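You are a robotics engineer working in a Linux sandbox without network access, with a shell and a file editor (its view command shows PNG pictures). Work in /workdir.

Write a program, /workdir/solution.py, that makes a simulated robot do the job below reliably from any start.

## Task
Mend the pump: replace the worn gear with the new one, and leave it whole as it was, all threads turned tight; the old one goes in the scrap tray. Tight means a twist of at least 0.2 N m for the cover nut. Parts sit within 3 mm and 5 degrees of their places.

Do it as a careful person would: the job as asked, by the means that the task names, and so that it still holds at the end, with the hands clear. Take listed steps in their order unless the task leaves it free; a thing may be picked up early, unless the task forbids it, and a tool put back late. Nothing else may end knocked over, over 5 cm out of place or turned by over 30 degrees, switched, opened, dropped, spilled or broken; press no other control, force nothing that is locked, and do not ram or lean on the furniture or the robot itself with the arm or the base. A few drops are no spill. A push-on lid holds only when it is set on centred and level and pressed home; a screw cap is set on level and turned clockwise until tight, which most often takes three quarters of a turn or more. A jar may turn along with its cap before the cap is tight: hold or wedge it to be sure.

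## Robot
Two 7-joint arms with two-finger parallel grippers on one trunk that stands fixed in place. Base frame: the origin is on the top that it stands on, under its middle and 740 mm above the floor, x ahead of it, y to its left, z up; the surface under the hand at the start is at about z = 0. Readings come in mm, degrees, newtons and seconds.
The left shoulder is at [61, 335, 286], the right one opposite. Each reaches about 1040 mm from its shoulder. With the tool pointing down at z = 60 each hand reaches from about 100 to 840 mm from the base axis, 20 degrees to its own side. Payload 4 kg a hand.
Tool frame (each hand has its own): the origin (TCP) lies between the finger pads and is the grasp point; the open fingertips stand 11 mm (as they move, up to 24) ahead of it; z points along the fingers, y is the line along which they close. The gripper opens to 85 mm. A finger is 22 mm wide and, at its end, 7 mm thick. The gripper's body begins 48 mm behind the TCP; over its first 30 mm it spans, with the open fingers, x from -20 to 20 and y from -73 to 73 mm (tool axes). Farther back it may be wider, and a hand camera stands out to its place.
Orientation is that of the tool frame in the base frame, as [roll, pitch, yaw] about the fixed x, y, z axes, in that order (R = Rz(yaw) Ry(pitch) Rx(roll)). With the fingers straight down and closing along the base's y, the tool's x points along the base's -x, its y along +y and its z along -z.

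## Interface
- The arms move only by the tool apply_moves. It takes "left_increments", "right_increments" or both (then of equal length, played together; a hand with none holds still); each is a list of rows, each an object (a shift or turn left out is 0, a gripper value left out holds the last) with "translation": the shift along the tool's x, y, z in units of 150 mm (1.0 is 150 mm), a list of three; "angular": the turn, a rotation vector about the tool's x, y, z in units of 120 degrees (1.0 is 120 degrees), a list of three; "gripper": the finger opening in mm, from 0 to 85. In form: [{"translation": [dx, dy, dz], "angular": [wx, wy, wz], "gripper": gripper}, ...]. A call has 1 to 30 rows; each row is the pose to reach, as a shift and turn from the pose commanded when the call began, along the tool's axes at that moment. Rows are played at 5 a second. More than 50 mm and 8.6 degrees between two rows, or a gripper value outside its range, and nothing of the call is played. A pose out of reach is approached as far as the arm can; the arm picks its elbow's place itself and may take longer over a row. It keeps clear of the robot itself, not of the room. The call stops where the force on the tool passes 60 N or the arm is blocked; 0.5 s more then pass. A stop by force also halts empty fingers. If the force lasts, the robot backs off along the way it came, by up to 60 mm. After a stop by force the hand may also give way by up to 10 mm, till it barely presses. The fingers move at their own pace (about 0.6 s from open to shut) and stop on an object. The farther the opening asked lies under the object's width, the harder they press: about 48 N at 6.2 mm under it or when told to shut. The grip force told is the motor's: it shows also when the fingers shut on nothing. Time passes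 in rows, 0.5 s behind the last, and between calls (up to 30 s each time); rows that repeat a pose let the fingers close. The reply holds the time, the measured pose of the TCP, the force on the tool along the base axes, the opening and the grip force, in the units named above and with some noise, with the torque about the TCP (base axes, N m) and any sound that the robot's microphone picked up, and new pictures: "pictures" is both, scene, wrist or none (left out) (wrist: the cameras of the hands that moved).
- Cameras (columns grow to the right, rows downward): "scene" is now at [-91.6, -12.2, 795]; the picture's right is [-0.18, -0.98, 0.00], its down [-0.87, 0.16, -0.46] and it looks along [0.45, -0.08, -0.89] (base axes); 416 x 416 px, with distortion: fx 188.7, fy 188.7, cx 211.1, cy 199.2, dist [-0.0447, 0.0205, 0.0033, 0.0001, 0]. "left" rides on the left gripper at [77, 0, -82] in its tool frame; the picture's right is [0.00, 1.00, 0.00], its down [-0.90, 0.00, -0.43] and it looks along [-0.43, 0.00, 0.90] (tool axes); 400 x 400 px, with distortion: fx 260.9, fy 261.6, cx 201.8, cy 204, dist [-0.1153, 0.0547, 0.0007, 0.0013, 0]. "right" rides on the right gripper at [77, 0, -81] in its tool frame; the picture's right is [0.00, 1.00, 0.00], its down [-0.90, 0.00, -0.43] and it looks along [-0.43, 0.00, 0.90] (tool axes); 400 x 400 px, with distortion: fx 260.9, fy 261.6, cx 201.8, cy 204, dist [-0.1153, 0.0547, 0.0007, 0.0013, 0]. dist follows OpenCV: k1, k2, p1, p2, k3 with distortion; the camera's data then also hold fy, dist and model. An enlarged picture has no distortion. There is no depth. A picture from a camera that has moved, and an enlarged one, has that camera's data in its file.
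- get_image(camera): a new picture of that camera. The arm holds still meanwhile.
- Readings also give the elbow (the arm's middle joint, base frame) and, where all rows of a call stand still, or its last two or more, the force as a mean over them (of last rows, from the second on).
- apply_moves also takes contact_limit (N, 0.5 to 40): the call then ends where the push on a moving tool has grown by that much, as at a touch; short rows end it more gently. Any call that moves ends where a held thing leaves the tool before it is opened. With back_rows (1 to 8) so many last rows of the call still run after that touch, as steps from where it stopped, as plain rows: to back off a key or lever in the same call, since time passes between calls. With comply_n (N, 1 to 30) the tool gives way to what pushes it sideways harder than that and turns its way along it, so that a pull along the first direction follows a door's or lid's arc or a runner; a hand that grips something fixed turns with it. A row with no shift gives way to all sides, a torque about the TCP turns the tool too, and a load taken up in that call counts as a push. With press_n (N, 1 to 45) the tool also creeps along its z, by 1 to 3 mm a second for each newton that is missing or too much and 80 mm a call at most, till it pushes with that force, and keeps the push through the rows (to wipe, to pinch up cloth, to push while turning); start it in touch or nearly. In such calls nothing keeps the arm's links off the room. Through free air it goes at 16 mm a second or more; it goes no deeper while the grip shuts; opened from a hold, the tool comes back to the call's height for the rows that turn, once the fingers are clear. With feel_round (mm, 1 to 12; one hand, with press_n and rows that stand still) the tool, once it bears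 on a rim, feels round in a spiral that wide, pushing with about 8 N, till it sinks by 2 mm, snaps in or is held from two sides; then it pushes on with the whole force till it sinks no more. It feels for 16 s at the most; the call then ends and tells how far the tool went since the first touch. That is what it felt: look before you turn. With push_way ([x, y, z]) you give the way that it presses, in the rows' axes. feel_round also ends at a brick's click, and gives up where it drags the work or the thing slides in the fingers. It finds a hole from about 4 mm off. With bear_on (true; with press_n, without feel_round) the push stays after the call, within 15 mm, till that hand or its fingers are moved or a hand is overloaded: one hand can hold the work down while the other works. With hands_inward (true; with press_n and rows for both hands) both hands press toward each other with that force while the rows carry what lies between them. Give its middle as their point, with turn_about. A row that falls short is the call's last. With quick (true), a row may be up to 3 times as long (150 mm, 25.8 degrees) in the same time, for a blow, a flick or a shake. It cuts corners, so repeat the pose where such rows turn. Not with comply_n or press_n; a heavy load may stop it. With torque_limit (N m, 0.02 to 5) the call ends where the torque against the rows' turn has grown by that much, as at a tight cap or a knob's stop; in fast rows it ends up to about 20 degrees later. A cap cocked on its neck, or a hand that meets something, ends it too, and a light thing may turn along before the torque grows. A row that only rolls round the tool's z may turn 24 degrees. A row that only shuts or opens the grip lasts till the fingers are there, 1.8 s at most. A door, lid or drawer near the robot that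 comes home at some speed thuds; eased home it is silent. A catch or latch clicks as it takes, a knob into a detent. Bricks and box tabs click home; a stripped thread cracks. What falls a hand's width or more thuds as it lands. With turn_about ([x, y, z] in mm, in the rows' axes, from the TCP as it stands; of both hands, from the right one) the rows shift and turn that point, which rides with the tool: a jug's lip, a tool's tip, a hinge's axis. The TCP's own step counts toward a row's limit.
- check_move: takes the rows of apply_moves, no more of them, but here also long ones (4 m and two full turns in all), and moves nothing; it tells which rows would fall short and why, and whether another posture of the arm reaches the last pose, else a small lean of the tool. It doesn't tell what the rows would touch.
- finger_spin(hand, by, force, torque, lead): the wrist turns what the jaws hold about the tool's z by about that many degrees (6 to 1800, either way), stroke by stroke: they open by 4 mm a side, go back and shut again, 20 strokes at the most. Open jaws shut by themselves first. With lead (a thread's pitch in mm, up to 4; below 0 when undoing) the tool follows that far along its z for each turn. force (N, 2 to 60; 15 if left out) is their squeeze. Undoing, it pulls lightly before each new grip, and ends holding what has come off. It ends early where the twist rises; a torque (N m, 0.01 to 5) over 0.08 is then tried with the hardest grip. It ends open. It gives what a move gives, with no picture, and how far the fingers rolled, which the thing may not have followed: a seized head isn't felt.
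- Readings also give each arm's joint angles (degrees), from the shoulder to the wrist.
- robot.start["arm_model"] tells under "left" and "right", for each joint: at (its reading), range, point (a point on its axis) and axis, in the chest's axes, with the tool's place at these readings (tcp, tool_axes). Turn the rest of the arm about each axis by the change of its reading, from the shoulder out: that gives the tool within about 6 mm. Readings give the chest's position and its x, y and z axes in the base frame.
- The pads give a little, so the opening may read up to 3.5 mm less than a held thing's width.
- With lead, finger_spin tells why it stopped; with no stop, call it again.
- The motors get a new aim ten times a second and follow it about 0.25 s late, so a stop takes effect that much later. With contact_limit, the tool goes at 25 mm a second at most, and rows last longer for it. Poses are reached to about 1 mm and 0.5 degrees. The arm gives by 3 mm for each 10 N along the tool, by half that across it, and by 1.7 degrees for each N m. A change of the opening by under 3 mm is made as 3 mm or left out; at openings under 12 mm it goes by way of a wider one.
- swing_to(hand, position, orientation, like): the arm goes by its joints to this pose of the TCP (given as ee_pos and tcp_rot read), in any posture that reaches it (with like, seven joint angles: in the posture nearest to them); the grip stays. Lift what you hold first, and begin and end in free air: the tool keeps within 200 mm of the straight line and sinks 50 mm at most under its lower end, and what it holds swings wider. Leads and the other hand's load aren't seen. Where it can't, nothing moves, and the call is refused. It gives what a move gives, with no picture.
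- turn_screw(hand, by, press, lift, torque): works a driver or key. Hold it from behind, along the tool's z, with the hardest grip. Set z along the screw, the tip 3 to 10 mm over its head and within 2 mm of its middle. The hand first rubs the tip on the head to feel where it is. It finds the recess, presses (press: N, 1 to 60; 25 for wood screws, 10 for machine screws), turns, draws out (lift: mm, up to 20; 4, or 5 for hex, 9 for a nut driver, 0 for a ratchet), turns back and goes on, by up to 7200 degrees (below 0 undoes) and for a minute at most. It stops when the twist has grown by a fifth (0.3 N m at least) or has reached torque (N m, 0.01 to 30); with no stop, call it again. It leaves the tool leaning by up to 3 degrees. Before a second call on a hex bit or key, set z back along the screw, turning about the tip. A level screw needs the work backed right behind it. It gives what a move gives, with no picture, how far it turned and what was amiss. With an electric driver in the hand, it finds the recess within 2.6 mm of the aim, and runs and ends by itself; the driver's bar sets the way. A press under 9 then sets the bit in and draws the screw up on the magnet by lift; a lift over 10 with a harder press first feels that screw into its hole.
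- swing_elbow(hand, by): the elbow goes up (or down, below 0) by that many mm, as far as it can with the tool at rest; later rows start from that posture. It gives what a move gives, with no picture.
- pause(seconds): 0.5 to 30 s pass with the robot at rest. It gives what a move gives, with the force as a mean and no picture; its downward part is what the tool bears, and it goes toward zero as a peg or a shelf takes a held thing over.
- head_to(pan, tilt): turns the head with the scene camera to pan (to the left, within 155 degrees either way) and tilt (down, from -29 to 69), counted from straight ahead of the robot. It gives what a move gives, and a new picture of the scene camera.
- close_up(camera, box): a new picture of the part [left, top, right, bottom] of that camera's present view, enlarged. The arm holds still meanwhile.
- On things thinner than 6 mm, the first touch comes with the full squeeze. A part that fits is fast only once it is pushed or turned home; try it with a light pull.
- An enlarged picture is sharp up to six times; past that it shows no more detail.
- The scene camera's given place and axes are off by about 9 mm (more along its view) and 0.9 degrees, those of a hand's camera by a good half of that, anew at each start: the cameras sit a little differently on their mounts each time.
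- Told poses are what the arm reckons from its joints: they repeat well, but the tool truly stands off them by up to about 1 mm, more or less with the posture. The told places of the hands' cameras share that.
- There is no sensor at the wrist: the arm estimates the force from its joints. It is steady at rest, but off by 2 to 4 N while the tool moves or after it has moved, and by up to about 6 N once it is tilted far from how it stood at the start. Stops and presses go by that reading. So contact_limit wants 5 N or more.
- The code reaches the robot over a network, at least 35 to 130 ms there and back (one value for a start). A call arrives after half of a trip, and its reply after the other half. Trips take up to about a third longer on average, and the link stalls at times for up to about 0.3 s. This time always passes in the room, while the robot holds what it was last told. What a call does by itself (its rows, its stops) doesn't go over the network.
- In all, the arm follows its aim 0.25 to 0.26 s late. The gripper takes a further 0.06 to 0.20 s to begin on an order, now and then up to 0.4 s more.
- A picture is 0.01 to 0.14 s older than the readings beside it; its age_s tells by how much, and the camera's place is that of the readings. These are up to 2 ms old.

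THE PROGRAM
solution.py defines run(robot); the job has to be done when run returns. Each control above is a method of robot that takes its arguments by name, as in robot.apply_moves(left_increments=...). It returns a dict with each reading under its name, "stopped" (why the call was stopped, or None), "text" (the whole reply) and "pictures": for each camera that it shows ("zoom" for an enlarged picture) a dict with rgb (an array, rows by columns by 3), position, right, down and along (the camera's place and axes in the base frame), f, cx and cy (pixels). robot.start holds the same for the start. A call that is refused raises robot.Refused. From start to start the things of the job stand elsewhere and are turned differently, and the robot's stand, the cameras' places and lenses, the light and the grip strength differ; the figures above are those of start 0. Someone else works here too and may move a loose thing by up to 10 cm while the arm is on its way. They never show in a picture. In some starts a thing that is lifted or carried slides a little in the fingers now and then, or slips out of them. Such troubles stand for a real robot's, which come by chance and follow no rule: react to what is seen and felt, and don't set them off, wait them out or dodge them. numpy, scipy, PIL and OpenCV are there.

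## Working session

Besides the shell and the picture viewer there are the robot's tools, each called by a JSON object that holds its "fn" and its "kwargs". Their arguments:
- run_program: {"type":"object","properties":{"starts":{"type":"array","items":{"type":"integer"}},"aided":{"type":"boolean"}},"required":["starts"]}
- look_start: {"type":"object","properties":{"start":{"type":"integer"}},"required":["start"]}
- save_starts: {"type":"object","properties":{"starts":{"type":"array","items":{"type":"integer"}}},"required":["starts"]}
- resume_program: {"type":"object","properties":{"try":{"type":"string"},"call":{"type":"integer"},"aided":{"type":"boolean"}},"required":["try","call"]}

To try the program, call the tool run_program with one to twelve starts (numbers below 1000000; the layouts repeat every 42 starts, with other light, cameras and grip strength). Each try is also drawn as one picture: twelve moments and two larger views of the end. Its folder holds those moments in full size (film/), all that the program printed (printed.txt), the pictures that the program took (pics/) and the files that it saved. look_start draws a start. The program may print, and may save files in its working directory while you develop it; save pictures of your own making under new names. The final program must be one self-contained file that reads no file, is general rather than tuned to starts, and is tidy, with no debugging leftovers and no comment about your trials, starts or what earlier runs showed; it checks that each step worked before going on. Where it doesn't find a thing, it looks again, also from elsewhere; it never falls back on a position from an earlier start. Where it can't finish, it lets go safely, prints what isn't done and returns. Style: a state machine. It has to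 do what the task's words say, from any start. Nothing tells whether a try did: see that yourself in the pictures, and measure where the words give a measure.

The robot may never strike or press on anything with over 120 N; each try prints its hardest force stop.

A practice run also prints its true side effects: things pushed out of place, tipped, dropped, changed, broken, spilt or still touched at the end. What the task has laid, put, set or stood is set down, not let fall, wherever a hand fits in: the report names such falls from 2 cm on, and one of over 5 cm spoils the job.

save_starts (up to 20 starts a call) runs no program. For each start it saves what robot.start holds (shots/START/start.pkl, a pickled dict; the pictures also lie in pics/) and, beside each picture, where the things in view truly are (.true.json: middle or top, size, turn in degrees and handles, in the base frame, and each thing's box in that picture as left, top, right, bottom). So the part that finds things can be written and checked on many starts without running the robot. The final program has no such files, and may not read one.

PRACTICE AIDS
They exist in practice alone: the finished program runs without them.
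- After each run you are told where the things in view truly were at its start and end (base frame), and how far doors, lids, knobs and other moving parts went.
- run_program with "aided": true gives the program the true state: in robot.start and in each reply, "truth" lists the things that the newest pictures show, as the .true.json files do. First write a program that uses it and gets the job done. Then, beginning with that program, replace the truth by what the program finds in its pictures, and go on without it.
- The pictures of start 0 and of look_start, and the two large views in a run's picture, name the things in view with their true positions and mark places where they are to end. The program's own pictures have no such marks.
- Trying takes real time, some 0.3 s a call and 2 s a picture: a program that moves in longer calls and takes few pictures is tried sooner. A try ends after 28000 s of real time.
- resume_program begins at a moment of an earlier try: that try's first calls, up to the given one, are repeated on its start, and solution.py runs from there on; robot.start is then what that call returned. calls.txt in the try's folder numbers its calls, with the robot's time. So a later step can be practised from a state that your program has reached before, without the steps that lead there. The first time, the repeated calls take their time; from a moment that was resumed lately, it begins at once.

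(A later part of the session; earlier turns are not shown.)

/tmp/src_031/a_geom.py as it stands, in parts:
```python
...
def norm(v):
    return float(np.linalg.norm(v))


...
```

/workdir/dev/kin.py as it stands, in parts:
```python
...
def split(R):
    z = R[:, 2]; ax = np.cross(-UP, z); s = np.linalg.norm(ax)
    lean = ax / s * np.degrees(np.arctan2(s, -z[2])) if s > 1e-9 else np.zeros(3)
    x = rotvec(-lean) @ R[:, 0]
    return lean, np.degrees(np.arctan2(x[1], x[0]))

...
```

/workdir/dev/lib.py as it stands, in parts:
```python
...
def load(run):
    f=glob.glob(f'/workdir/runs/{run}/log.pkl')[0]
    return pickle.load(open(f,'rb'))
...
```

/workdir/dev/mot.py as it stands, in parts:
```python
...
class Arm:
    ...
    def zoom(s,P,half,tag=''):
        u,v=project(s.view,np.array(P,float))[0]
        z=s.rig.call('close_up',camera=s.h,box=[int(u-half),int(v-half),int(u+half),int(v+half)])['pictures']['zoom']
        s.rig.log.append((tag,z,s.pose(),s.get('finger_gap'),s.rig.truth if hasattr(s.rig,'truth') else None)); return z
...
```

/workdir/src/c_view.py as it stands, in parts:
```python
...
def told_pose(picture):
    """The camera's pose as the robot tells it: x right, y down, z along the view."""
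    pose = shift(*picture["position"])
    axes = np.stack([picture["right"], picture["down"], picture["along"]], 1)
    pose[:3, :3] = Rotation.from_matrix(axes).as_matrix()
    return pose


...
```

```bash
cd /workdir && sed -n 1621,2213p solution.py
```

```text
        pose, merit = best
        if merit > GOOD_FIT and tilt_of(pose) < 6 and abs(pose[2, 3]) < 3:
            standing = self.best_fit(part, views, [flat_pose(*pose[:2, 3], yaw_of(pose))], on_table(2, 4), FINE_REACHES)
            if merit_of(standing) > max(GOOD_FIT, merit - 0.2):
                return standing
        return best

    def right_way_round(self, part, views, fit):
        """Of a fit and its reverse, the one that leaves less of the thing out; in doubt the upright one."""
        waist = shift(z=part.kind.waists[0].height)
        reverse = fit[0] @ waist @ turn(x=180) @ inverse(waist)
        fits = [fit, self.best_fit(part, views, [reverse], [2, 2, 2, 4, 4, 10], FINE_REACHES)]
        return max((fit for fit in fits if fit[0] is not None),
                   key=lambda fit: merit_of(fit) - 4 * left_out(part.kind, views, fit[0]) + 0.03 * fit[0][2, 2])

    def locate(self, part):
        """Makes sure where a thing is, searching wider and wider."""
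        if part.sure:
            return
        tried, expected = [], spot(self.pump) if part.pose is None else part.middle
        for view in self.search_views([] if part.pose is None else [expected]):
            for point in sorted(self.sightings(part, view), key=lambda point: norm(point - expected))[:3]:
                if norm(point - expected) < SEARCH_RANGE and sum(norm(point - other) < 30 for other in tried) < 2:
                    tried.append(point)
                    try:
                        if self.measure(part, point):
                            return
                    except Setback:
                        continue
        raise Setback(f"the {part.kind.name} is not to be found")

    def free_spot(self, part, arms):
        """A bare place on the table near the pump that these arms can reach from above."""
        to_flip = part is self.cover and tilt_of(part.pose) > 90
        x, y = np.add(part.kind.room, [25 * to_flip, 0])
        room, obstacles = Solid.prism(rectangle(-x, x, -y, y), 0, 100), self.obstacles(part)

        def spot_at(point):
            """Square to the pump; but across the arm for a flip, since the hand leans best sideways."""
            yaw = bearing(point - self.worker.shoulder) + 90 if to_flip else yaw_of(self.pump)
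            return flat_pose(*point[:2], yaw)

        def cost(pose):
            radii = {arm: norm((spot(pose) - arm.shoulder)[:2]) for arm in self.arms}
            cramped = sum(max(0.0, 320 - radius) for radius in radii.values()) + max(0.0, TRUNK_ROOM - pose[0, 3])
            stretched = sum(max(0.0, radii[arm] - 600) for arm in arms)
            return norm(spot(pose) - spot(self.pump)) + 0.5 * norm(spot(pose) - part.middle) + 2 * (cramped + stretched)

        def usable(pose):
            hands = [pose @ shift(z=35) @ turn(z=yaw) @ FINGERS_DOWN for yaw in (0, 180)]
            return all(room.moved(pose).clears(other, 0) for other in obstacles) and all(
                any(arm.in_reach(hand) and arm.is_clear(hand, 60, obstacles, 8.0) for hand in hands) for arm in arms)

        spots = filter(usable, sorted(map(spot_at, place(self.pump, grid(330, 330, 15))), key=cost))
        spots, corners = list(itertools.islice(spots, 150)), grid(x, y, 4)
        for _ in range(8):
            if not spots:
                break
            _, view = self.look_at(spot(spots[0]), np.hypot(x, y) + 10)
            solids, unevenness = self.solids(), clutter(view)
            for k, pose in enumerate(list(spots)):
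                points = place(pose, corners)
                seen = view.sees(points, solids)
                if seen.mean() > (0.6 if k == 0 else 0.9):
                    if sample(unevenness, view.project(points[seen])).max() < 1:
                        return pose
                elif k > 0:
                    continue
                spots = [other for other in spots if other is not pose]
        raise Setback(f"there is no free place for the {part.kind.name}")

    # Taking and putting

    def take(self, part, moves):
        """Takes a thing by the best of these grasps and lifts it; gives the arm, or None if none will do."""
        move = self.begin([replace(move, cost=move.cost + part.risk(move)) for move in moves], part)
        if move is None:
            return None
        arm, before = move.arm, part.pose
        if not self.cameras[arm].calibrated:
            self.calibrate(arm)
            return self.take(part, moves)
        if not self.check(arm, part):
            raise Setback(f"the {part.kind.name} is no longer where it was")
        waist = [0, 0, move.grip.height]
        touch = shift(*(place(part.pose, waist) - place(before, waist))) @ move.touch
        part.sure = False
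        part.failed_grasps.append(touch)
        arm.slide(touch @ shift(z=-45))
        if arm.feel_to(touch, PUSH) > 3.5:
            raise Setback(f"the fingers met something on the way to the {part.kind.name}")
        arm.take_hold(part, move.grip.width)
        self.lift(arm)
        part.failed_grasps = []
        return arm

    def lift(self, arm):
        """Draws the held thing up, gently for as long as it may still be caught."""
        seated = self.over_pump(arm.held.middle)
        if seated and 3 < tilt_of(arm.held.pose) < 20:
            self.level_out(arm)
        if seated and arm.feel_to(shift(z=32) @ arm.aim, 25) > 4:
            raise Setback(f"the {arm.held.kind.name} does not come off")
        arm.slide(shift(z=max(5.0, (OVER_PUMP if seated else 55) - arm.held.pose[2, 3])) @ arm.aim)

    def level_out(self, arm):
        """Frees a cocked thing by raising its low side."""
        part = arm.held
        corners = part.kind.body.solids_at(part.pose)[0].corners
        pivot = shift(*corners[corners[:, 2].argmax()])
        level = pivot @ turn_onto(part.pose[:3, 2], UP) @ inverse(pivot) @ arm.aim
        arm.play([between(arm.aim, level, share) for share in np.linspace(0.2, 1, 5)], contact_limit=25)

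    def carry_over(self, arm, tools, point, level, height):
        """Carries the held thing over a point, turned as the best of these (cost, tool) pairs turns it."""
        kind, moves = arm.held.kind, []
        for cost, tool in tools:
            pose = standing_on(level, kind, tool @ arm.hold)
            touch = shift(*(point - kind.body.corners_at(pose).mean(0))[:2]) @ pose @ inverse(arm.hold)
            moves.append(Move(cost + arm.effort(touch), arm, shift(z=height) @ touch, touch, arm.held_width + 18))
        return self.begin(moves)

    def lower(self, move):
        """Lowers the held thing till it bears, lets go and backs off."""
        arm, part, below = move.arm, move.arm.held, shift(z=-8) @ move.touch
        arm.slide(shift(z=25) @ move.touch)
        if arm.feel_to(below, TOUCH) > 12 and arm.feel_to(below, PUSH) > 24:
            raise Setback(f"the {part.kind.name} met something on its way down")
        arm.let_go(move.gap)
        part.pose, part.sure = move.touch @ arm.hold, False
        self.back_off(arm)

    def set_down(self, arm, pose):
        """Sets the held thing on a free spot, as upright as the grasp allows."""
        part, tools = arm.held, []
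        for tilt, tool in rests_in_reach(part.kind, arm.hold, arm.held_width):
            square = turn(z=yaw_of(pose) - yaw_of(tool @ arm.hold)) @ tool
            tools += [(3 * tilt + 4 * abs(wrap(yaw, 180)) * (not part.kind.is_round), turn(z=yaw) @ square)
                      for yaw in range(0, 360, 20)]
        move = self.carry_over(arm, tools, spot(pose), 0, 55)
        if move is None:
            raise Setback(f"the {part.kind.name} cannot be brought to the free place")
        self.lower(move)
        if tilt_of(part.pose) < 5:
            self.check(arm, part)

    def grasps(self, arm, part, to_right=True):
        heading = yaw_of(self.pump) if self.is_seated(part) else None
        straight = [move for move in straight_grasps(arm, part, heading) if arm.in_reach(move.touch)]
        waist = [] if self.is_seated(part) else waist_grasps(arm, part, to_right)
        for move in waist:
            move.cost += 100
        return straight + waist

    def set_aside(self, part, receiver):
        """Brings a thing to a free spot that the receiving arm reaches."""
        arm = self.holder(part)
        if arm:
            return self.set_down(arm, self.free_spot(part, {arm, receiver}))
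        self.locate(part)
        for arm in (self.worker, self.other(self.worker)):
            if self.grasps(arm, part):
                pose = self.free_spot(part, {arm, receiver})
                if self.take(part, self.grasps(arm, part)):
                    return self.set_down(arm, pose)
        part.sure = False
        raise Setback(f"no hand can take the {part.kind.name}")

    def put_in_tray(self, arm):
        """Sets the held thing into the tray; tells whether this arm gets there."""
        for _ in range(3):
            self.locate(self.tray)
            way = spot(self.tray.pose) - arm.shoulder
            tools = [(0, turn(z=bearing(way)) @ turn(y=lean) @ turn(z=twist) @ FINGERS_DOWN)
                     for lean in range(-40, 41, 8) for twist in range(-150, 151, 30)]
            move = self.carry_over(arm, tools, spot(self.tray.pose), TRAY_FLOOR, 42)
            if move is None:
                return False
            before = spot(self.tray.pose)
            if self.check(arm, self.tray) and norm(spot(self.tray.pose) - before) < 8:
                self.lower(move)
                return True
        raise Setback("the tray does not stay where it is seen")

    def tray_holds_something(self):
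        camera, view = self.look_at(self.tray.middle, self.tray.kind.radius)
        if not self.check(camera.arm, self.tray):
            raise Setback("the tray is no longer where it was")
        floor = place(self.tray.pose, grid(*np.subtract(TRAY_INSIDE, 6), 2) + (TRAY_FLOOR + 3) * UP)
        floor = floor[view.sees(floor, TRAY.solids_at(self.tray.pose)[1:])]
        return 4 * (1 - sample(scarlet(view), view.project(floor))).sum() > 300

    def is_in_tray(self, part):
        x, y, z = place(inverse(self.tray.pose), part.middle)
        return abs(x) < TRAY_INSIDE[0] and abs(y) < TRAY_INSIDE[1] and z < TRAY_RIM

    # Fitting

    def sits_at(self, part, seat, height_play=2.5, side_play=5.0):
        x, y, z = spot(inverse(self.pump @ seat) @ part.pose)
        return part.sure and np.hypot(x, y) < side_play and -5 < z < height_play and tilt_of(part.pose) < 5

    def recheck(self, part):
        camera, _ = self.look_at(part.middle, part.kind.radius + 25)
        return self.check(camera.arm, part)

    def insert(self, arm, seat, entry):
        """Puts the held part down to its seat on the pump; it first meets the pump at the entry's height."""
        part, along = arm.held, yaw_of(self.pump)

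        def tools():
            return [self.pump @ seat @ turn(z=spin) @ inverse(arm.hold)
                    for spin in np.arange(0, 360, part.kind.symmetry)]

        def above(tool, height):
            return shift(z=height - seat[2, 3]) @ tool

        def cost(tool):
            reversed_cover = part is self.cover and abs(wrap(yaw_of(tool @ arm.hold) - along)) > 90
            return arm.effort(tool) + 3 * abs(wrap(yaw_of(tool) - along, 180)) + 500 * reversed_cover

        if not self.begin([Move(cost(tool), arm, above(tool, OVER_PUMP), tool, part.kind.straight.opening)
                           for tool in tools()]):
            raise Setback(f"the {part.kind.name} cannot be brought over the pump")
        for _ in range(3):
            self.check_hold(arm)
            tool = min(tools(), key=lambda tool: norm(turn_of(inverse(arm.aim) @ tool)))
            aligned = above(tool, OVER_PUMP - 8)
            arm.travel(line(arm.aim, aligned) + line(aligned, above(tool, entry + 6)))
            if self.push_home(arm, tool):
                arm.let_go(part.kind.straight.opening)
                part.pose = tool @ arm.hold
                self.back_off(arm)
                part.sure = self.check(arm, part) and self.sits_at(part, seat, side_play=2.0)
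                return
            self.lift(arm)
        raise Setback(f"the {part.kind.name} does not go home")

    def push_home(self, arm, tool):
        def home():
            return arm.pose[2, 3] < tool[2, 3] + 3.5

        def down():
            return (-arm.aim[2, :3]).tolist()

        arm.feel_to(shift(z=-7) @ tool, PUSH)
        if not home() and arm.held.kind.symmetry == TOOTH_ANGLE:
            part = arm.held.pose
            rocking = [part @ turn(z=angle) @ inverse(part) @ arm.aim for angle in
                       (2, 4, 6, 8, 10, 5, 0, -2, -4, -6, -8, -10, -5, 0)]
            arm.play(rocking, press_n=6, push_way=down())
        if not home():
            arm.play([arm.aim] * 2, press_n=10, feel_round=3, push_way=down())
        return home()


# ---------------------------------------------------------------------------
# The job
# ---------------------------------------------------------------------------

class State(enum.Enum):
    SURVEY = "finding the pump"
    MEASURE_PUMP = "measuring the pump"
    FIND_NEW_GEAR = "finding the new gear"
    UNDO_NUT = "undoing the cover nuts"
    PARK_NUT = "laying the cover nuts aside"
    PARK_COVER = "taking the cover off"
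    LOOK_INSIDE = "finding the worn gear"
    SCRAP_WORN_GEAR = "putting the worn gear into the scrap tray"
    FIT_NEW_GEAR = "putting the new gear in"
    FIT_COVER = "putting the cover on"
    START_NUT = "putting the cover nuts on"
    TIGHTEN_NUT = "tightening the cover nuts"
    INSPECT = "looking the pump over"
    DONE = "done"


MOST_VISITS = 20
TURNING_GRIP = Grip(38, 26.5, 42)
TIGHT_TORQUES = (0.45, 0.45, 0.38, 0.32)    # N m; the later ones are for fingers that slip, all well over 0.2


class Job:
    """A state machine. Each state looks whether its aim is met, and else does one step toward it."""

    def __init__(self, robot):
        self.bench = Bench(robot)
        self.stud, self.pocket, self.scrapping_arm = 0, 0, None

    def run(self):
        state, visits = State.SURVEY, collections.Counter()
        while state is not State.DONE:
            visits[state, self.stud] += 1
            if visits[state, self.stud] > MOST_VISITS:
                return self.give_up(state)
            try:
                state = getattr(self, state.name.lower())()
            except (Setback, ValueError) as setback:    # the latter from a picture that gives no solution
                print(f"Setback while {state.value}: {setback}.")
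                self.recover()
        print("The pump is mended.")

    def give_up(self, state):
        self.recover()
        with contextlib.suppress(Setback):
            for arm in self.bench.arms:
                self.bench.rise(arm, REST_HEIGHT)
        states = list(State)
        print("Not done:", "; ".join(left.value for left in states[states.index(state):-1]) + ".")

    def recover(self):
        """Empties the hands without letting anything fall, and lifts them clear."""
        bench = self.bench
        for arm in bench.arms:
            with contextlib.suppress(Setback):
                bench.link.call("pause", seconds=0.5)
                arm.aim = arm.pose
                arm.mind_load(None)
                if arm.held:
                    bench.lift(arm)
                    bench.set_aside(arm.held, arm)
            with contextlib.suppress(Setback):
                if arm.held:
                    arm.held.sure = False
                    arm.feel_to(shift(z=-arm.held.pose[2, 3] - 10) @ arm.aim, PUSH)
            with contextlib.suppress(Setback):
                if arm.held or arm.reading("finger_force") > 5:
                    arm.let_go(min(85.0, max(arm.gap + 16, 30.0)))
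                bench.rise(arm, 170)

    # Seats

    @property
    def nut(self):
        return self.bench.nuts[self.stud]

    def nut_seat(self, height=NUT_SEAT):
        return shift(STUDS[self.stud], 0, height)

    def nut_is_on_stud(self):
        return self.bench.sits_at(self.nut, self.nut_seat(), THREAD_START - NUT_SEAT + 2.5)

    def is_aside(self, part):
        return not self.bench.over_pump(part.middle)

    # Getting to know the bench

    def survey(self):
        bench, pump = self.bench, None
        for arm in bench.arms:
            bench.rise(arm, REST_HEIGHT - 30)
        bench.rest_both()
        bench.link.call("head_to", pan=0, tilt=62)
        bench.leaflet = find_leaflet(bench.scene.close_up(bench.scene.shoot(), np.array([480.0, 0, 100]), 520))
        for view in bench.search_views():
            if pump is None:
                pump = find_pump(view, bench.pictures())
            if bench.tray.pose is None:
                bench.tray.pose = next((flat_pose(*point[:2], 0) for point in bench.sightings(bench.tray, view)), None)
            if pump is not None and bench.tray.pose is not None:
                break
        if pump is None:
            raise Setback("the pump is not in view")
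        bench.pump = pump
        bench.cover.seen_at(bench.pump @ shift(z=HOUSING_TOP))
        for nut, x in zip(bench.nuts, STUDS):
            nut.seen_at(bench.pump @ shift(x, 0, NUT_SEAT))
        bench.worker = self.scrapping_arm = min(bench.arms, key=self.awkwardness)
        return State.MEASURE_PUMP

    def awkwardness(self, arm):
        def radius(part):
            return norm((spot(part.pose) - arm.shoulder)[:2])

        tray = self.bench.tray
        return (sum(max(0.0, 300 - radius(nut), radius(nut) - 620) for nut in self.bench.nuts)
                + (0.0 if tray.pose is None else 0.1 * radius(tray)))

    def measure_pump(self):
        self.bench.calibrate(self.bench.worker)
        return State.FIND_NEW_GEAR

    def find_new_gear(self):
        self.bench.locate(self.bench.new_gear)
        return State.UNDO_NUT

    # Opening the pump

    def come_to_nut(self, sense):
        """Brings the open fingers round the nut, wound up for a stroke; gives the stroke's angle."""
        bench, arm = self.bench, self.bench.worker
        for half in (150, 125, 100, 70):
            tool = self.turning_pose(-sense * half)
            if bench.begin([grasp(arm, tool, TURNING_GRIP)], self.nut):
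                break
        else:
            raise Setback("the nut is out of reach")
        if not (bench.check(arm, self.nut) and self.nut_is_on_stud()):
            self.nut.sure = False
            raise Setback("the nut is not seen on its stud")
        tool = self.turning_pose(-sense * half)
        arm.slide(shift(z=25) @ tool)
        if arm.feel_to(tool, PUSH) > 3:
            raise Setback("the fingers met something at the nut")
        ends = [half + end for end in (150, 125, 100, 70) if arm.can_follow(arm.rolled(sense * (half + end)))]
        return half, max(ends, default=half)

    def turning_pose(self, twist):
        """The hand on the stud's axis at the nut's height."""
        height = np.clip(self.nut.pose[2, 3], NUT_SEAT, THREAD_START) + TURNING_GRIP.height
        point = spot(self.bench.pump @ self.nut_seat(height))
        return shift(*point) @ turn(z=bearing(point - self.bench.worker.shoulder) + twist) @ FINGERS_DOWN

    def stroke(self, angle, **limits):
        """Grips the nut and turns it; tells why the turn ended early, or None."""
        arm = self.bench.worker
        arm.grip(TURNING_GRIP.width)
        before = arm.twist()
        why = arm.play(arm.rolled(angle, angle / 360 * THREAD_PITCH), **limits)
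        self.nut.pose = shift(z=(arm.twist() - before) / 360 * THREAD_PITCH) @ self.nut.pose
        return why

    def wind_back(self, twist):
        arm = self.bench.worker
        arm.play([arm.aim, *arm.rolled(twist - arm.twist()), self.turning_pose(twist)], TURNING_GRIP.opening)

    def undo_nut(self):
        self.bench.locate(self.nut)
        if self.nut_is_on_stud():
            self.unscrew()
        return State.PARK_NUT

    def unscrew(self):
        """Turns the nut off its thread and lifts it."""
        bench, arm = self.bench, self.bench.worker
        half, angle = self.come_to_nut(1)
        for _ in range(int(12 * 360 / angle)):
            self.stroke(angle)
            if self.nut.pose[2, 3] > THREAD_START - 0.5 and self.nut_is_free():
                break
            self.wind_back(-half)
        else:
            raise Setback("the nut does not come free")
        self.nut.pose = bench.pump @ self.nut_seat(THREAD_START)
        arm.let_go(TURNING_GRIP.opening)
        arm.slide(shift(z=THREAD_START + COVER_NUT.straight.height + 2 - arm.aim[2, 3]) @ arm.aim)
        self.nut.sure = False
        arm.take_hold(self.nut, COVER_NUT.straight.width)
        bench.lift(arm)

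    def nut_is_free(self):
        """Pulls lightly: a nut that is off its thread rises with the hand."""
        arm = self.bench.worker
        aim, height, force = arm.aim, arm.pose[2, 3], arm.reading("contact_force")[2]
        arm.play([shift(z=2.5) @ aim, shift(z=5) @ aim, shift(z=5) @ aim])
        free = arm.pose[2, 3] > height + 3.2 and arm.reading("contact_force")[2] > force - 7
        arm.play([shift(z=2.5) @ aim, aim])
        return free

    def park_nut(self):
        bench = self.bench
        if not bench.holder(self.nut):
            bench.locate(self.nut)
            if self.nut_is_on_stud():
                return State.UNDO_NUT
            if self.is_aside(self.nut):
                self.stud = 1 - self.stud
                return State.UNDO_NUT if self.stud else State.PARK_COVER
        bench.set_aside(self.nut, bench.worker)
        return State.PARK_NUT

    def park_cover(self):
        bench = self.bench
        bench.locate(bench.cover)
        if self.is_aside(bench.cover):
            return State.LOOK_INSIDE
        bench.set_aside(bench.cover, bench.worker)
        return State.PARK_COVER

    def look_inside(self):
        bench = self.bench
        middle = place(bench.pump, [0, 0, HOUSING_TOP])
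        camera, view = bench.look_at(middle, 60)
        view = camera.close_up(view, middle, 50)
        rustiness = [sample(rust(view), view.project(place(bench.pump, at_height(circle(9, x), HOUSING_TOP)))).mean()
                     for x in POCKETS]
        if abs(rustiness[0] - rustiness[1]) < 0.2:
            raise Setback("neither gear looks worn")
        self.pocket = int(np.argmax(rustiness))
        bench.worn_gear.seen_at(bench.pump @ flat_pose(POCKETS[self.pocket], 0, TOOTH_ANGLE / 2, GEAR_SEAT))
        bench.drive_gear.seen_at(bench.pump @ shift(POCKETS[1 - self.pocket], 0, GEAR_SEAT))
        return State.SCRAP_WORN_GEAR

    # Changing the gear

    def scrap_worn_gear(self):
        bench, gear = self.bench, self.bench.worn_gear
        bench.locate(bench.tray)
        if not (bench.is_in_tray(gear) and bench.tray_holds_something()):
            bench.locate(gear)
        if bench.is_in_tray(gear):
            return State.FIT_NEW_GEAR
        arm = bench.take(gear, bench.grasps(self.scrapping_arm, gear, to_right=False))
        if arm and not bench.put_in_tray(arm):
            self.scrapping_arm = bench.other(arm)
        if not arm or arm.held:
            bench.set_aside(gear, self.scrapping_arm)
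        return State.SCRAP_WORN_GEAR

    def fit(self, part, seat, entry):
        """Puts a part on its seat if it can be taken squarely, and else stands it up within reach."""
        bench = self.bench
        heading = yaw_of(bench.pump) if bench.over_pump(part.middle) else None
        if bench.take(part, straight_grasps(bench.worker, part, heading)):
            bench.insert(bench.worker, seat, entry)
        else:
            bench.set_aside(part, bench.worker)

    def fit_new_gear(self):
        bench, gear = self.bench, self.bench.new_gear
        bench.locate(gear)
        if bench.sits_at(gear, shift(POCKETS[self.pocket], 0, GEAR_SEAT)):
            return State.FIT_COVER
        bench.recheck(bench.drive_gear)
        meshing = TOOTH_ANGLE / 2 - yaw_of(inverse(bench.pump) @ bench.drive_gear.pose)
        self.fit(gear, flat_pose(POCKETS[self.pocket], 0, meshing, GEAR_SEAT), HOUSING_TOP)
        return State.FIT_NEW_GEAR

    # Closing the pump

    def fit_cover(self):
        bench, seat = self.bench, shift(z=HOUSING_TOP)
        bench.locate(bench.cover)
        if bench.sits_at(bench.cover, seat):
            return State.START_NUT
        self.fit(bench.cover, seat, STUD_TOP)
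        return State.FIT_COVER

    def start_nut(self):
        self.bench.locate(self.nut)
        if self.nut_is_on_stud():
            return State.TIGHTEN_NUT
        self.fit(self.nut, self.nut_seat(THREAD_START), STUD_TOP)
        return State.START_NUT

    def tighten_nut(self):
        bench, arm = self.bench, self.bench.worker
        bench.locate(self.nut)
        if not self.nut_is_on_stud():
            return State.START_NUT
        half, angle = self.come_to_nut(-1)
        torques = iter(TIGHT_TORQUES)
        for _ in range(int(12 * 360 / angle)):
            overdue = self.nut.pose[2, 3] < NUT_SEAT - 1
            if self.stroke(-angle, torque_limit=0.4) or overdue:
                if self.nut_is_tight(next(torques, TIGHT_TORQUES[-1]) if overdue else TIGHT_TORQUES[0]):
                    break
            self.wind_back(half)
        else:
            raise Setback("the nut does not get tight")
        arm.set_gap(TURNING_GRIP.opening)
        bench.back_off(arm)
        self.nut.pose, self.nut.sure = bench.pump @ self.nut_seat(), False
        bench.locate(self.nut)
        if not bench.sits_at(self.nut, self.nut_seat()):
            if self.nut_is_on_stud():
                self.unscrew()
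            raise Setback("the nut got tight before it was down on the cover")
        self.stud = 1 - self.stud
        return State.START_NUT if self.stud else State.INSPECT

    def nut_is_tight(self, torque):
        """Tight means that the twist rises to the torque twice running."""
        arm = self.bench.worker
        for _ in range(2):
            reply = self.bench.link.call("finger_spin", hand=arm.side, by=90, force=25, torque=torque,
                                         lead=THREAD_PITCH)
            arm.aim = arm.pose
            if "torque" not in (reply["stopped"] or ""):
                return False
        return True

    def inspect(self):
        bench = self.bench
        if not (bench.recheck(bench.cover) and bench.sits_at(bench.cover, shift(z=HOUSING_TOP))):
            raise Setback("the cover is not seen on its seat")
        for arm in bench.arms:
            bench.rise(arm, REST_HEIGHT - 100)
        return State.DONE


def run(robot):
    Job(robot).run()
```

{"fn": "run_program", "kwargs": {"starts": [300,301,302,303,304,305,306,307,308,309,310,311]}}

```text
start 300: the program ran to its end; ended at 720 s after 409 calls; force stops 0; side effects: none; picture: runs/032_start300/film.png
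truly, at the start (base frame, mm): new gear middle [325.0, 248.0, 22.0], turned 121.0 degrees; pump cover middle [213.0, 90.0, 62.0], turned -90.0 degrees; cover nut middle [213.0, 136.0, 73.0], turned -90.0 degrees; cover nut middle [213.0, 44.0, 73.0], turned -90.0 degrees; scrap tray top [203.0, -250.0, 4.0], turned -90.0 degrees; leaflet middle [537.0, 145.0, 133.0], turned -93.0 degrees
truly, at the end (base frame, mm): new gear middle [213.0, 75.0, 47.0], turned 36.0 degrees; pump cover middle [213.0, 91.0, 62.0], turned -90.0 degrees; cover nut middle [213.0, 136.0, 73.0], turned 43.0 degrees; cover nut middle [213.0, 44.0, 73.0], turned 53.0 degrees; worn gear middle [212.0, -246.0, 23.0], turned -92.0 degrees; scrap tray top [203.0, -250.0, 4.0], turned -90.0 degrees; leaflet middle [537.0, 145.0, 133.0], turned -93.0 degrees; scrap tray middle [203.0, -250.0, 15.0], turned -90.0 degrees
Setback while putting the cover on: the fingers shut at 0 mm, not at 28 mm.
The pump is mended.

start 301: the program ran to its end; ended at 678 s after 433 calls; force stops 0; side effects: none; picture: runs/032_start301/film.png
truly, at the start (base frame, mm): new gear middle [248.0, -206.0, 22.0], turned -67.0 degrees; pump cover middle [510.0, -87.0, 62.0], turned 0.0 degrees; cover nut middle [464.0, -87.0, 73.0], turned 0.0 degrees; cover nut middle [556.0, -87.0, 73.0], turned 0.0 degrees; scrap tray top [850.0, -97.0, 4.0], turned 0.0 degrees; leaflet middle [587.0, 197.0, 133.0], turned -10.0 degrees; long roller middle [770.0, -327.0, 23.0], turned -8.0 degrees; gear holder middle [180.0, -122.0, 9.0], turned 0.0 degrees
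truly, at the end (base frame, mm): pump cover middle [511.0, -87.0, 62.0], turned 0.0 degrees; cover nut middle [464.0, -87.0, 73.0], turned 144.0 degrees; cover nut middle [556.0, -87.0, 73.0], turned 144.0 degrees; scrap tray top [852.0, -97.0, 4.0], turned 0.0 degrees; leaflet middle [587.0, 197.0, 133.0], turned -10.0 degrees; gear holder middle [180.0, -122.0, 9.0], turned 0.0 degrees
Setback while putting the new gear in: the fingers shut at 0 mm, not at 12 mm.
The pump is mended.

start 302: the program ran to its end; ended at 690 s after 387 calls; force stops 0; side effects: none; picture: runs/032_start302/film.png
truly, at the start (base frame, mm): new gear middle [176.0, 221.0, 22.0], turned 30.0 degrees; pump cover middle [213.0, 90.0, 62.0], turned -90.0 degrees; cover nut middle [213.0, 136.0, 73.0], turned -90.0 degrees; cover nut middle [213.0, 44.0, 73.0], turned -90.0 degrees; scrap tray top [203.0, -250.0, 4.0], turned -90.0 degrees; leaflet middle [571.0, 193.0, 133.0], turned -92.0 degrees; scrap tray middle [203.0, -250.0, 15.0], turned -90.0 degrees; gear holder middle [178.0, 420.0, 9.0], turned -90.0 degrees
truly, at the end (base frame, mm): pump cover middle [213.0, 91.0, 62.0], turned -90.0 degrees; cover nut middle [213.0, 136.0, 73.0], turned 59.0 degrees; cover nut middle [213.0, 44.0, 73.0], turned 52.0 degrees; worn gear middle [203.0, -240.0, 23.0], turned -102.0 degrees; scrap tray top [203.0, -250.0, 4.0], turned -90.0 degrees; leaflet middle [571.0, 193.0, 133.0], turned -92.0 degrees; scrap tray middle [203.0, -250.0, 15.0], turned -90.0 degrees; long roller middle [-27.0, -170.0, 23.0], turned -98.0 degrees
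The pump is mended.

start 303: the program ran to its end; ended at 649 s after 381 calls; force stops 0; side effects: none; picture: runs/032_start303/film.png
truly, at the start (base frame, mm): new gear middle [339.0, -258.0, 22.0], turned 179.0 degrees; pump cover middle [510.0, -87.0, 62.0], turned 0.0 degrees; cover nut middle [464.0, -87.0, 73.0], turned 0.0 degrees; cover nut middle [556.0, -87.0, 73.0], turned 0.0 degrees; scrap tray top [850.0, -97.0, 4.0], turned 0.0 degrees; leaflet middle [528.0, 173.0, 133.0], turned -8.0 degrees; gear holder middle [180.0, -122.0, 9.0], turned 0.0 degrees
truly, at the end (base frame, mm): pump cover middle [510.0, -87.0, 62.0], turned 0.0 degrees; cover nut middle [464.0, -87.0, 73.0], turned 140.0 degrees; cover nut middle [556.0, -87.0, 73.0], turned 142.0 degrees; scrap tray top [852.0, -97.0, 4.0], turned 0.0 degrees; leaflet middle [528.0, 173.0, 133.0], turned -8.0 degrees; gear holder middle [180.0, -122.0, 9.0], turned 0.0 degrees
The pump is mended.

start 304: the program ran to its end; ended at 724 s after 426 calls; force stops 0; side effects: none; picture: runs/032_start304/film.png
truly, at the start (base frame, mm): new gear middle [82.0, 230.0, 22.0], turned -52.0 degrees; pump cover middle [213.0, -110.0, 62.0], turned -90.0 degrees; cover nut middle [213.0, -64.0, 73.0], turned -90.0 degrees; cover nut middle [213.0, -156.0, 73.0], turned -90.0 degrees; leaflet middle [587.0, 7.0, 133.0], turned -88.0 degrees; scrap tray middle [203.0, -450.0, 15.0], turned -90.0 degrees
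truly, at the end (base frame, mm): pump cover middle [213.0, -111.0, 62.0], turned -90.0 degrees; cover nut middle [213.0, -64.0, 73.0], turned 73.0 degrees; cover nut middle [213.0, -156.0, 73.0], turned -15.0 degrees; worn gear middle [202.0, -448.0, 23.0], turned -102.0 degrees; scrap tray top [203.0, -451.0, 4.0], turned -90.0 degrees; gear holder middle [178.0, 220.0, 9.0], turned -90.0 degrees
The pump is mended.

start 305: the program ran to its end; ended at 715 s after 438 calls; force stops 0; side effects: none; picture: runs/032_start305/film.png
truly, at the start (base frame, mm): new gear middle [193.0, 404.0, 22.0], turned -118.0 degrees; pump cover middle [213.0, -10.0, 62.0], turned -90.0 degrees; cover nut middle [213.0, 36.0, 73.0], turned -90.0 degrees; cover nut middle [213.0, -56.0, 73.0], turned -90.0 degrees; scrap tray top [203.0, -350.0, 4.0], turned -90.0 degrees; leaflet middle [600.0, -4.0, 133.0], turned -91.0 degrees; scrap tray middle [203.0, -350.0, 15.0], turned -90.0 degrees; gear holder middle [178.0, 320.0, 9.0], turned -90.0 degrees
truly, at the end (base frame, mm): pump cover middle [213.0, -10.0, 62.0], turned -90.0 degrees; cover nut middle [213.0, 36.0, 73.0], turned 50.0 degrees; cover nut middle [213.0, -56.0, 73.0], turned 1.0 degrees; worn gear middle [208.0, -344.0, 23.0], turned -137.0 degrees; scrap tray top [203.0, -350.0, 4.0], turned -90.0 degrees; long roller middle [-27.0, -270.0, 23.0], turned -98.0 degrees; scrap tray middle [203.0, -350.0, 15.0], turned -90.0 degrees
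Setback while putting the cover on: the fingers shut at 0 mm, not at 28 mm.
The pump is mended.

start 306: the program ran to its end; ended at 677 s after 383 calls; force stops 0; side effects: none; picture: runs/032_start306/film.png
truly, at the start (base frame, mm): new gear middle [115.0, 159.0, 22.0], turned 58.0 degrees; pump cover middle [263.0, 140.0, 62.0], turned -90.0 degrees; cover nut middle [263.0, 186.0, 73.0], turned -90.0 degrees; cover nut middle [263.0, 94.0, 73.0], turned -90.0 degrees; scrap tray top [253.0, -200.0, 4.0], turned -90.0 degrees; leaflet middle [533.0, 181.0, 133.0], turned -107.0 degrees; scrap tray middle [253.0, -200.0, 15.0], turned -90.0 degrees; gear holder middle [228.0, 470.0, 9.0], turned -90.0 degrees
truly, at the end (base frame, mm): pump cover middle [264.0, 140.0, 62.0], turned -90.0 degrees; cover nut middle [263.0, 186.0, 73.0], turned 58.0 degrees; cover nut middle [263.0, 94.0, 73.0], turned 76.0 degrees; worn gear middle [249.0, -201.0, 26.0], turned -98.0 degrees; scrap tray top [253.0, -200.0, 4.0], turned -90.0 degrees; leaflet middle [533.0, 181.0, 133.0], turned -107.0 degrees; gear holder middle [228.0, 470.0, 9.0], turned -90.0 degrees; long roller middle [23.0, -120.0, 23.0], turned -98.0 degrees; scrap tray middle [253.0, -200.0, 15.0], turned -90.0 degrees
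The pump is mended.

start 307: the program ran to its end; ended at 795 s after 508 calls; force stops 0; side effects: none; picture: runs/032_start307/film.png
truly, at the start (base frame, mm): new gear middle [212.0, 148.0, 22.0], turned -104.0 degrees; pump cover middle [213.0, -60.0, 62.0], turned -90.0 degrees; cover nut middle [213.0, -14.0, 73.0], turned -90.0 degrees; cover nut middle [213.0, -106.0, 73.0], turned -90.0 degrees; scrap tray top [203.0, -400.0, 4.0], turned -90.0 degrees; leaflet middle [557.0, -184.0, 133.0], turned -71.0 degrees; scrap tray middle [203.0, -400.0, 15.0], turned -90.0 degrees
truly, at the end (base frame, mm): pump cover middle [213.0, -60.0, 62.0], turned -90.0 degrees; cover nut middle [213.0, -14.0, 73.0], turned -57.0 degrees; cover nut middle [213.0, -106.0, 73.0], turned 87.0 degrees; worn gear middle [210.0, -396.0, 23.0], turned -155.0 degrees; scrap tray top [203.0, -400.0, 4.0], turned -90.0 degrees; leaflet middle [557.0, -184.0, 133.0], turned -71.0 degrees; scrap tray middle [203.0, -400.0, 15.0], turned -90.0 degrees
Setback while taking the cover off: the cover left the fingers.
Setback while putting the new gear in: the fingers shut at 0 mm, not at 12 mm.
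Setback while putting the cover nuts on: the cover nut left the fingers.
The pump is mended.

start 308: the program ran to its end; ended at 752 s after 440 calls; force stops 0; side effects: none; picture: runs/032_start308/film.png
truly, at the start (base frame, mm): new gear middle [244.0, 324.0, 22.0], turned 156.0 degrees; pump cover middle [263.0, 90.0, 62.0], turned -90.0 degrees; cover nut middle [263.0, 136.0, 73.0], turned -90.0 degrees; cover nut middle [263.0, 44.0, 73.0], turned -90.0 degrees; scrap tray top [253.0, -250.0, 4.0], turned -90.0 degrees; leaflet middle [559.0, 190.0, 133.0], turned -101.0 degrees; gear holder middle [228.0, 420.0, 9.0], turned -90.0 degrees; scrap tray middle [253.0, -250.0, 15.0], turned -90.0 degrees
truly, at the end (base frame, mm): new gear middle [263.0, 75.0, 47.0], turned 72.0 degrees; pump cover middle [263.0, 90.0, 62.0], turned -90.0 degrees; cover nut middle [263.0, 136.0, 73.0], turned 53.0 degrees; cover nut middle [263.0, 44.0, 73.0], turned -148.0 degrees; worn gear middle [264.0, -246.0, 23.0], turned -97.0 degrees; scrap tray top [253.0, -250.0, 4.0], turned -90.0 degrees; leaflet middle [559.0, 190.0, 133.0], turned -101.0 degrees; long roller middle [23.0, -170.0, 23.0], turned -98.0 degrees; scrap tray middle [253.0, -250.0, 15.0], turned -90.0 degrees
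Setback while undoing the cover nuts: the cover nut left the fingers.
Setback while undoing the cover nuts: the cover nut left the fingers.
The pump is mended.

start 309: the program ran to its end; ended at 816 s after 550 calls; force stops 0; side effects: none; picture: runs/032_start309/film.png
truly, at the start (base frame, mm): new gear middle [185.0, 362.0, 22.0], turned 163.0 degrees; pump cover middle [263.0, 140.0, 62.0], turned -90.0 degrees; cover nut middle [263.0, 186.0, 73.0], turned -90.0 degrees; cover nut middle [263.0, 94.0, 73.0], turned -90.0 degrees; scrap tray top [253.0, -200.0, 4.0], turned -90.0 degrees; leaflet middle [617.0, 140.0, 133.0], turned -82.0 degrees; scrap tray middle [253.0, -200.0, 15.0], turned -90.0 degrees; gear holder middle [228.0, 470.0, 9.0], turned -90.0 degrees
truly, at the end (base frame, mm): pump cover middle [263.0, 141.0, 62.0], turned -90.0 degrees; cover nut middle [263.0, 186.0, 73.0], turned 16.0 degrees; cover nut middle [263.0, 94.0, 73.0], turned 121.0 degrees; worn gear middle [251.0, -201.0, 26.0], turned -98.0 degrees; scrap tray top [253.0, -200.0, 4.0], turned -90.0 degrees; leaflet middle [617.0, 140.0, 133.0], turned -82.0 degrees; scrap tray middle [253.0, -200.0, 15.0], turned -90.0 degrees; long roller middle [23.0, -120.0, 23.0], turned -98.0 degrees
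Setback while putting the cover nuts on: the cover nut left the fingers.
Setback while putting the cover nuts on: the cover nut left the fingers.
The pump is mended.

start 310: the program ran to its end; ended at 681 s after 382 calls; force stops 0; side effects: none; picture: runs/032_start310/film.png
truly, at the start (base frame, mm): new gear middle [212.0, 255.0, 22.0], turned -129.0 degrees; pump cover middle [213.0, 90.0, 62.0], turned -90.0 degrees; cover nut middle [213.0, 136.0, 73.0], turned -90.0 degrees; cover nut middle [213.0, 44.0, 73.0], turned -90.0 degrees; scrap tray top [203.0, -250.0, 4.0], turned -90.0 degrees; leaflet middle [564.0, 138.0, 133.0], turned -103.0 degrees; scrap tray middle [203.0, -250.0, 15.0], turned -90.0 degrees
truly, at the end (base frame, mm): pump cover middle [213.0, 91.0, 62.0], turned -90.0 degrees; cover nut middle [213.0, 136.0, 73.0], turned 46.0 degrees; cover nut middle [213.0, 44.0, 73.0], turned 79.0 degrees; worn gear middle [214.0, -245.0, 23.0], turned -90.0 degrees; scrap tray top [203.0, -250.0, 4.0], turned -90.0 degrees; leaflet middle [564.0, 138.0, 133.0], turned -103.0 degrees; scrap tray middle [203.0, -250.0, 15.0], turned -90.0 degrees; long roller middle [-27.0, -170.0, 23.0], turned -98.0 degrees
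The pump is mended.

start 311: the program ran to its end; ended at 663 s after 382 calls; force stops 0; side effects: none; picture: runs/032_start311/film.png
truly, at the start (base frame, mm): new gear middle [86.0, 191.0, 22.0], turned 75.0 degrees; pump cover middle [213.0, 40.0, 62.0], turned -90.0 degrees; cover nut middle [213.0, 86.0, 73.0], turned -90.0 degrees; cover nut middle [213.0, -6.0, 73.0], turned -90.0 degrees; scrap tray top [203.0, -300.0, 4.0], turned -90.0 degrees; leaflet middle [567.0, 127.0, 133.0], turned -90.0 degrees; scrap tray middle [203.0, -300.0, 15.0], turned -90.0 degrees; gear holder middle [178.0, 370.0, 9.0], turned -90.0 degrees
truly, at the end (base frame, mm): pump cover middle [213.0, 40.0, 62.0], turned -90.0 degrees; cover nut middle [213.0, 86.0, 73.0], turned 45.0 degrees; cover nut middle [213.0, -6.0, 73.0], turned 78.0 degrees; worn gear middle [210.0, -299.0, 23.0], turned -115.0 degrees; scrap tray top [203.0, -300.0, 4.0], turned -90.0 degrees; leaflet middle [567.0, 127.0, 133.0], turned -90.0 degrees; scrap tray middle [203.0, -300.0, 15.0], turned -90.0 degrees; long roller middle [-27.0, -220.0, 23.0], turned -98.0 degrees
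The pump is mended.
```

View /workdir/runs/032_start301/film.png

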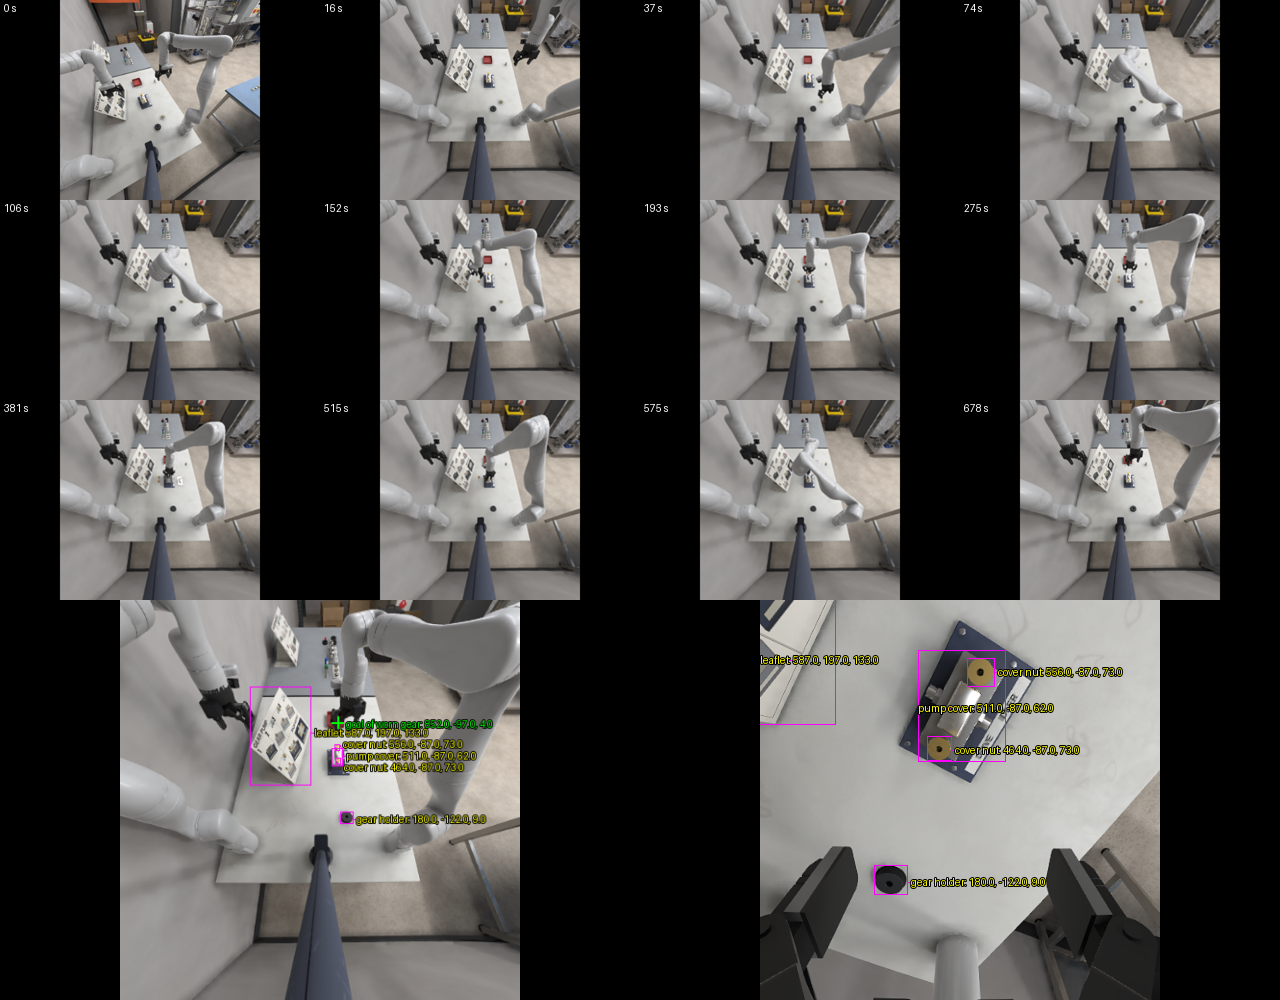

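```bash
cd /workdir && ls runs/032_start301 runs/032_start301/film | head -40; ls runs/032_start301/pics | wc -l; cat dev/t22.py | head -30; grep -n "finger_spin" runs/032_start301/calls.txt | cut -c1-260
```

```text
runs/032_start301:
calls.txt
film
film.png
pics
printed.txt
solution.py

runs/032_start301/film:
00_0s.png
01_16s.png
02_37s.png
03_74s.png
04_106s.png
05_152s.png
06_193s.png
07_275s.png
08_381s.png
09_515s.png
10_575s.png
11_678s.png
232
exec(open('/workdir/dev/lib.py').read())
def pic(run,name):
    d=json.load(open(f'/workdir/runs/{run}/pics/{name}.json')); d['rgb']=cv2.imread(f'/workdir/runs/{run}/pics/{name}.png')[...,::-1].copy(); return d
imgs=[]
for run in sys.argv[1:]:
    names=sorted(f.split('/')[-1][:-4] for f in glob.glob(f'/workdir/runs/{run}/pics/0[0-2]*.png'))
    names=[n for n in names if n[4:] in('scene','zoom') and n[:3]!='000']
    sc=[n for n in names if 'scene' in n]; tc=table_colour_in(pic(run,sc[1])['rgb']); print(run,names[:9],tc)
    imgs.append(pic(run,sc[1])['rgb'][...,::-1])
    for n in names[5:7]:
        p=pic(run,n); v=View(p,told_pose(p),np.eye(4),25.,tc)
        imgs.append(v.rgb[...,::-1]); imgs.append(np.dstack([brass(v)*255,rust(v)*255,scarlet(v)*255]).astype(np.uint8))
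        print(n,[(q,m.sum(),round(m.sum()/v.pixels_per_mm(q)**2)) for q,m in blobs(v,brass,80,20,5000)],find_pump(v,[]) is not None)
tile(imgs,5,'/tmp/a.png')
347:347 514.5 s finger_spin
348:348 526.3 s finger_spin
413:413 654.1 s finger_spin
414:414 666.6 s finger_spin
```

```bash
cd /workdir && cat > dev/proof.py <<'EOF'
"""proof.py out RUN start:px,py,yaw,tx,ty ... : per try the last tray view, the last pocket view, the last pump view."""
import sys, glob, json, cv2, numpy as np
out, run = sys.argv[1:3]
def miss(d, p):
    h, w = d['shape']
    way = np.array(d['along']) + np.array(d['right']) * (w / 2 - d['cx']) / d['f'] + np.array(d['down']) * (h / 2 - d['cy']) / d['f']
    way /= np.linalg.norm(way)
    v = np.array(p, float) - d['position']
    return np.linalg.norm(v - (v @ way) * way)
tiles = []
for a in sys.argv[3:]:
    s, r = a.split(':'); px, py, yaw, tx, ty = map(float, r.split(','))
    pics = []
    for f in sorted(glob.glob(f'runs/{run}_start{s}/pics/*zoom.json'), key=lambda f: int(f.split('/')[-1].split('_')[0])):
        d = json.load(open(f)); d['file'] = f[:-5] + '.png'; d['shape'] = cv2.imread(d['file']).shape[:2]
        if d['position'][2] < 700: pics.append(d)
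    u = np.array([np.cos(np.radians(yaw)), np.sin(np.radians(yaw)), 0])
    tray = [d for d in pics if miss(d, [tx, ty, 15]) < 45]
    pocket = [d for d in pics if min(miss(d, np.array([px, py, 46]) + k * u) for k in (-15.25, 15.25)) < 4.5]
    for name, some in (('tray', tray), ('pocket', pocket), ('end', pics)):
        im = cv2.resize(cv2.imread(some[-1]['file']), (260, 260), interpolation=cv2.INTER_AREA) if some else np.zeros((260, 260, 3), np.uint8)
        cv2.putText(im, f"{s} {name} {some[-1]['file'].split('/')[-1][:3] if some else ''}", (4, 16), 0, 0.5, (0, 255, 255), 1, cv2.LINE_AA)
        tiles.append(im)
while len(tiles) % 6: tiles.append(np.zeros((260, 260, 3), np.uint8))
cv2.imwrite(out, np.vstack([np.hstack(tiles[k:k + 6]) for k in range(0, len(tiles), 6)]))
EOF
python dev/proof.py /tmp/p.png 032 300:213,90,-90,203,-250 301:510,-87,0,852,-97 302:213,90,-90,203,-250 303:510,-87,0,852,-97 304:213,-110,-90,203,-450 305:213,-10,-90,203,-350 306:263,140,-90,253,-200 307:213,-60,-90,203,-400 308:263,90,-90,253,-250 309:263,140,-90,253,-200 310:213,90,-90,203,-250 311:213,40,-90,203,-300
```

```text
(no output)
```

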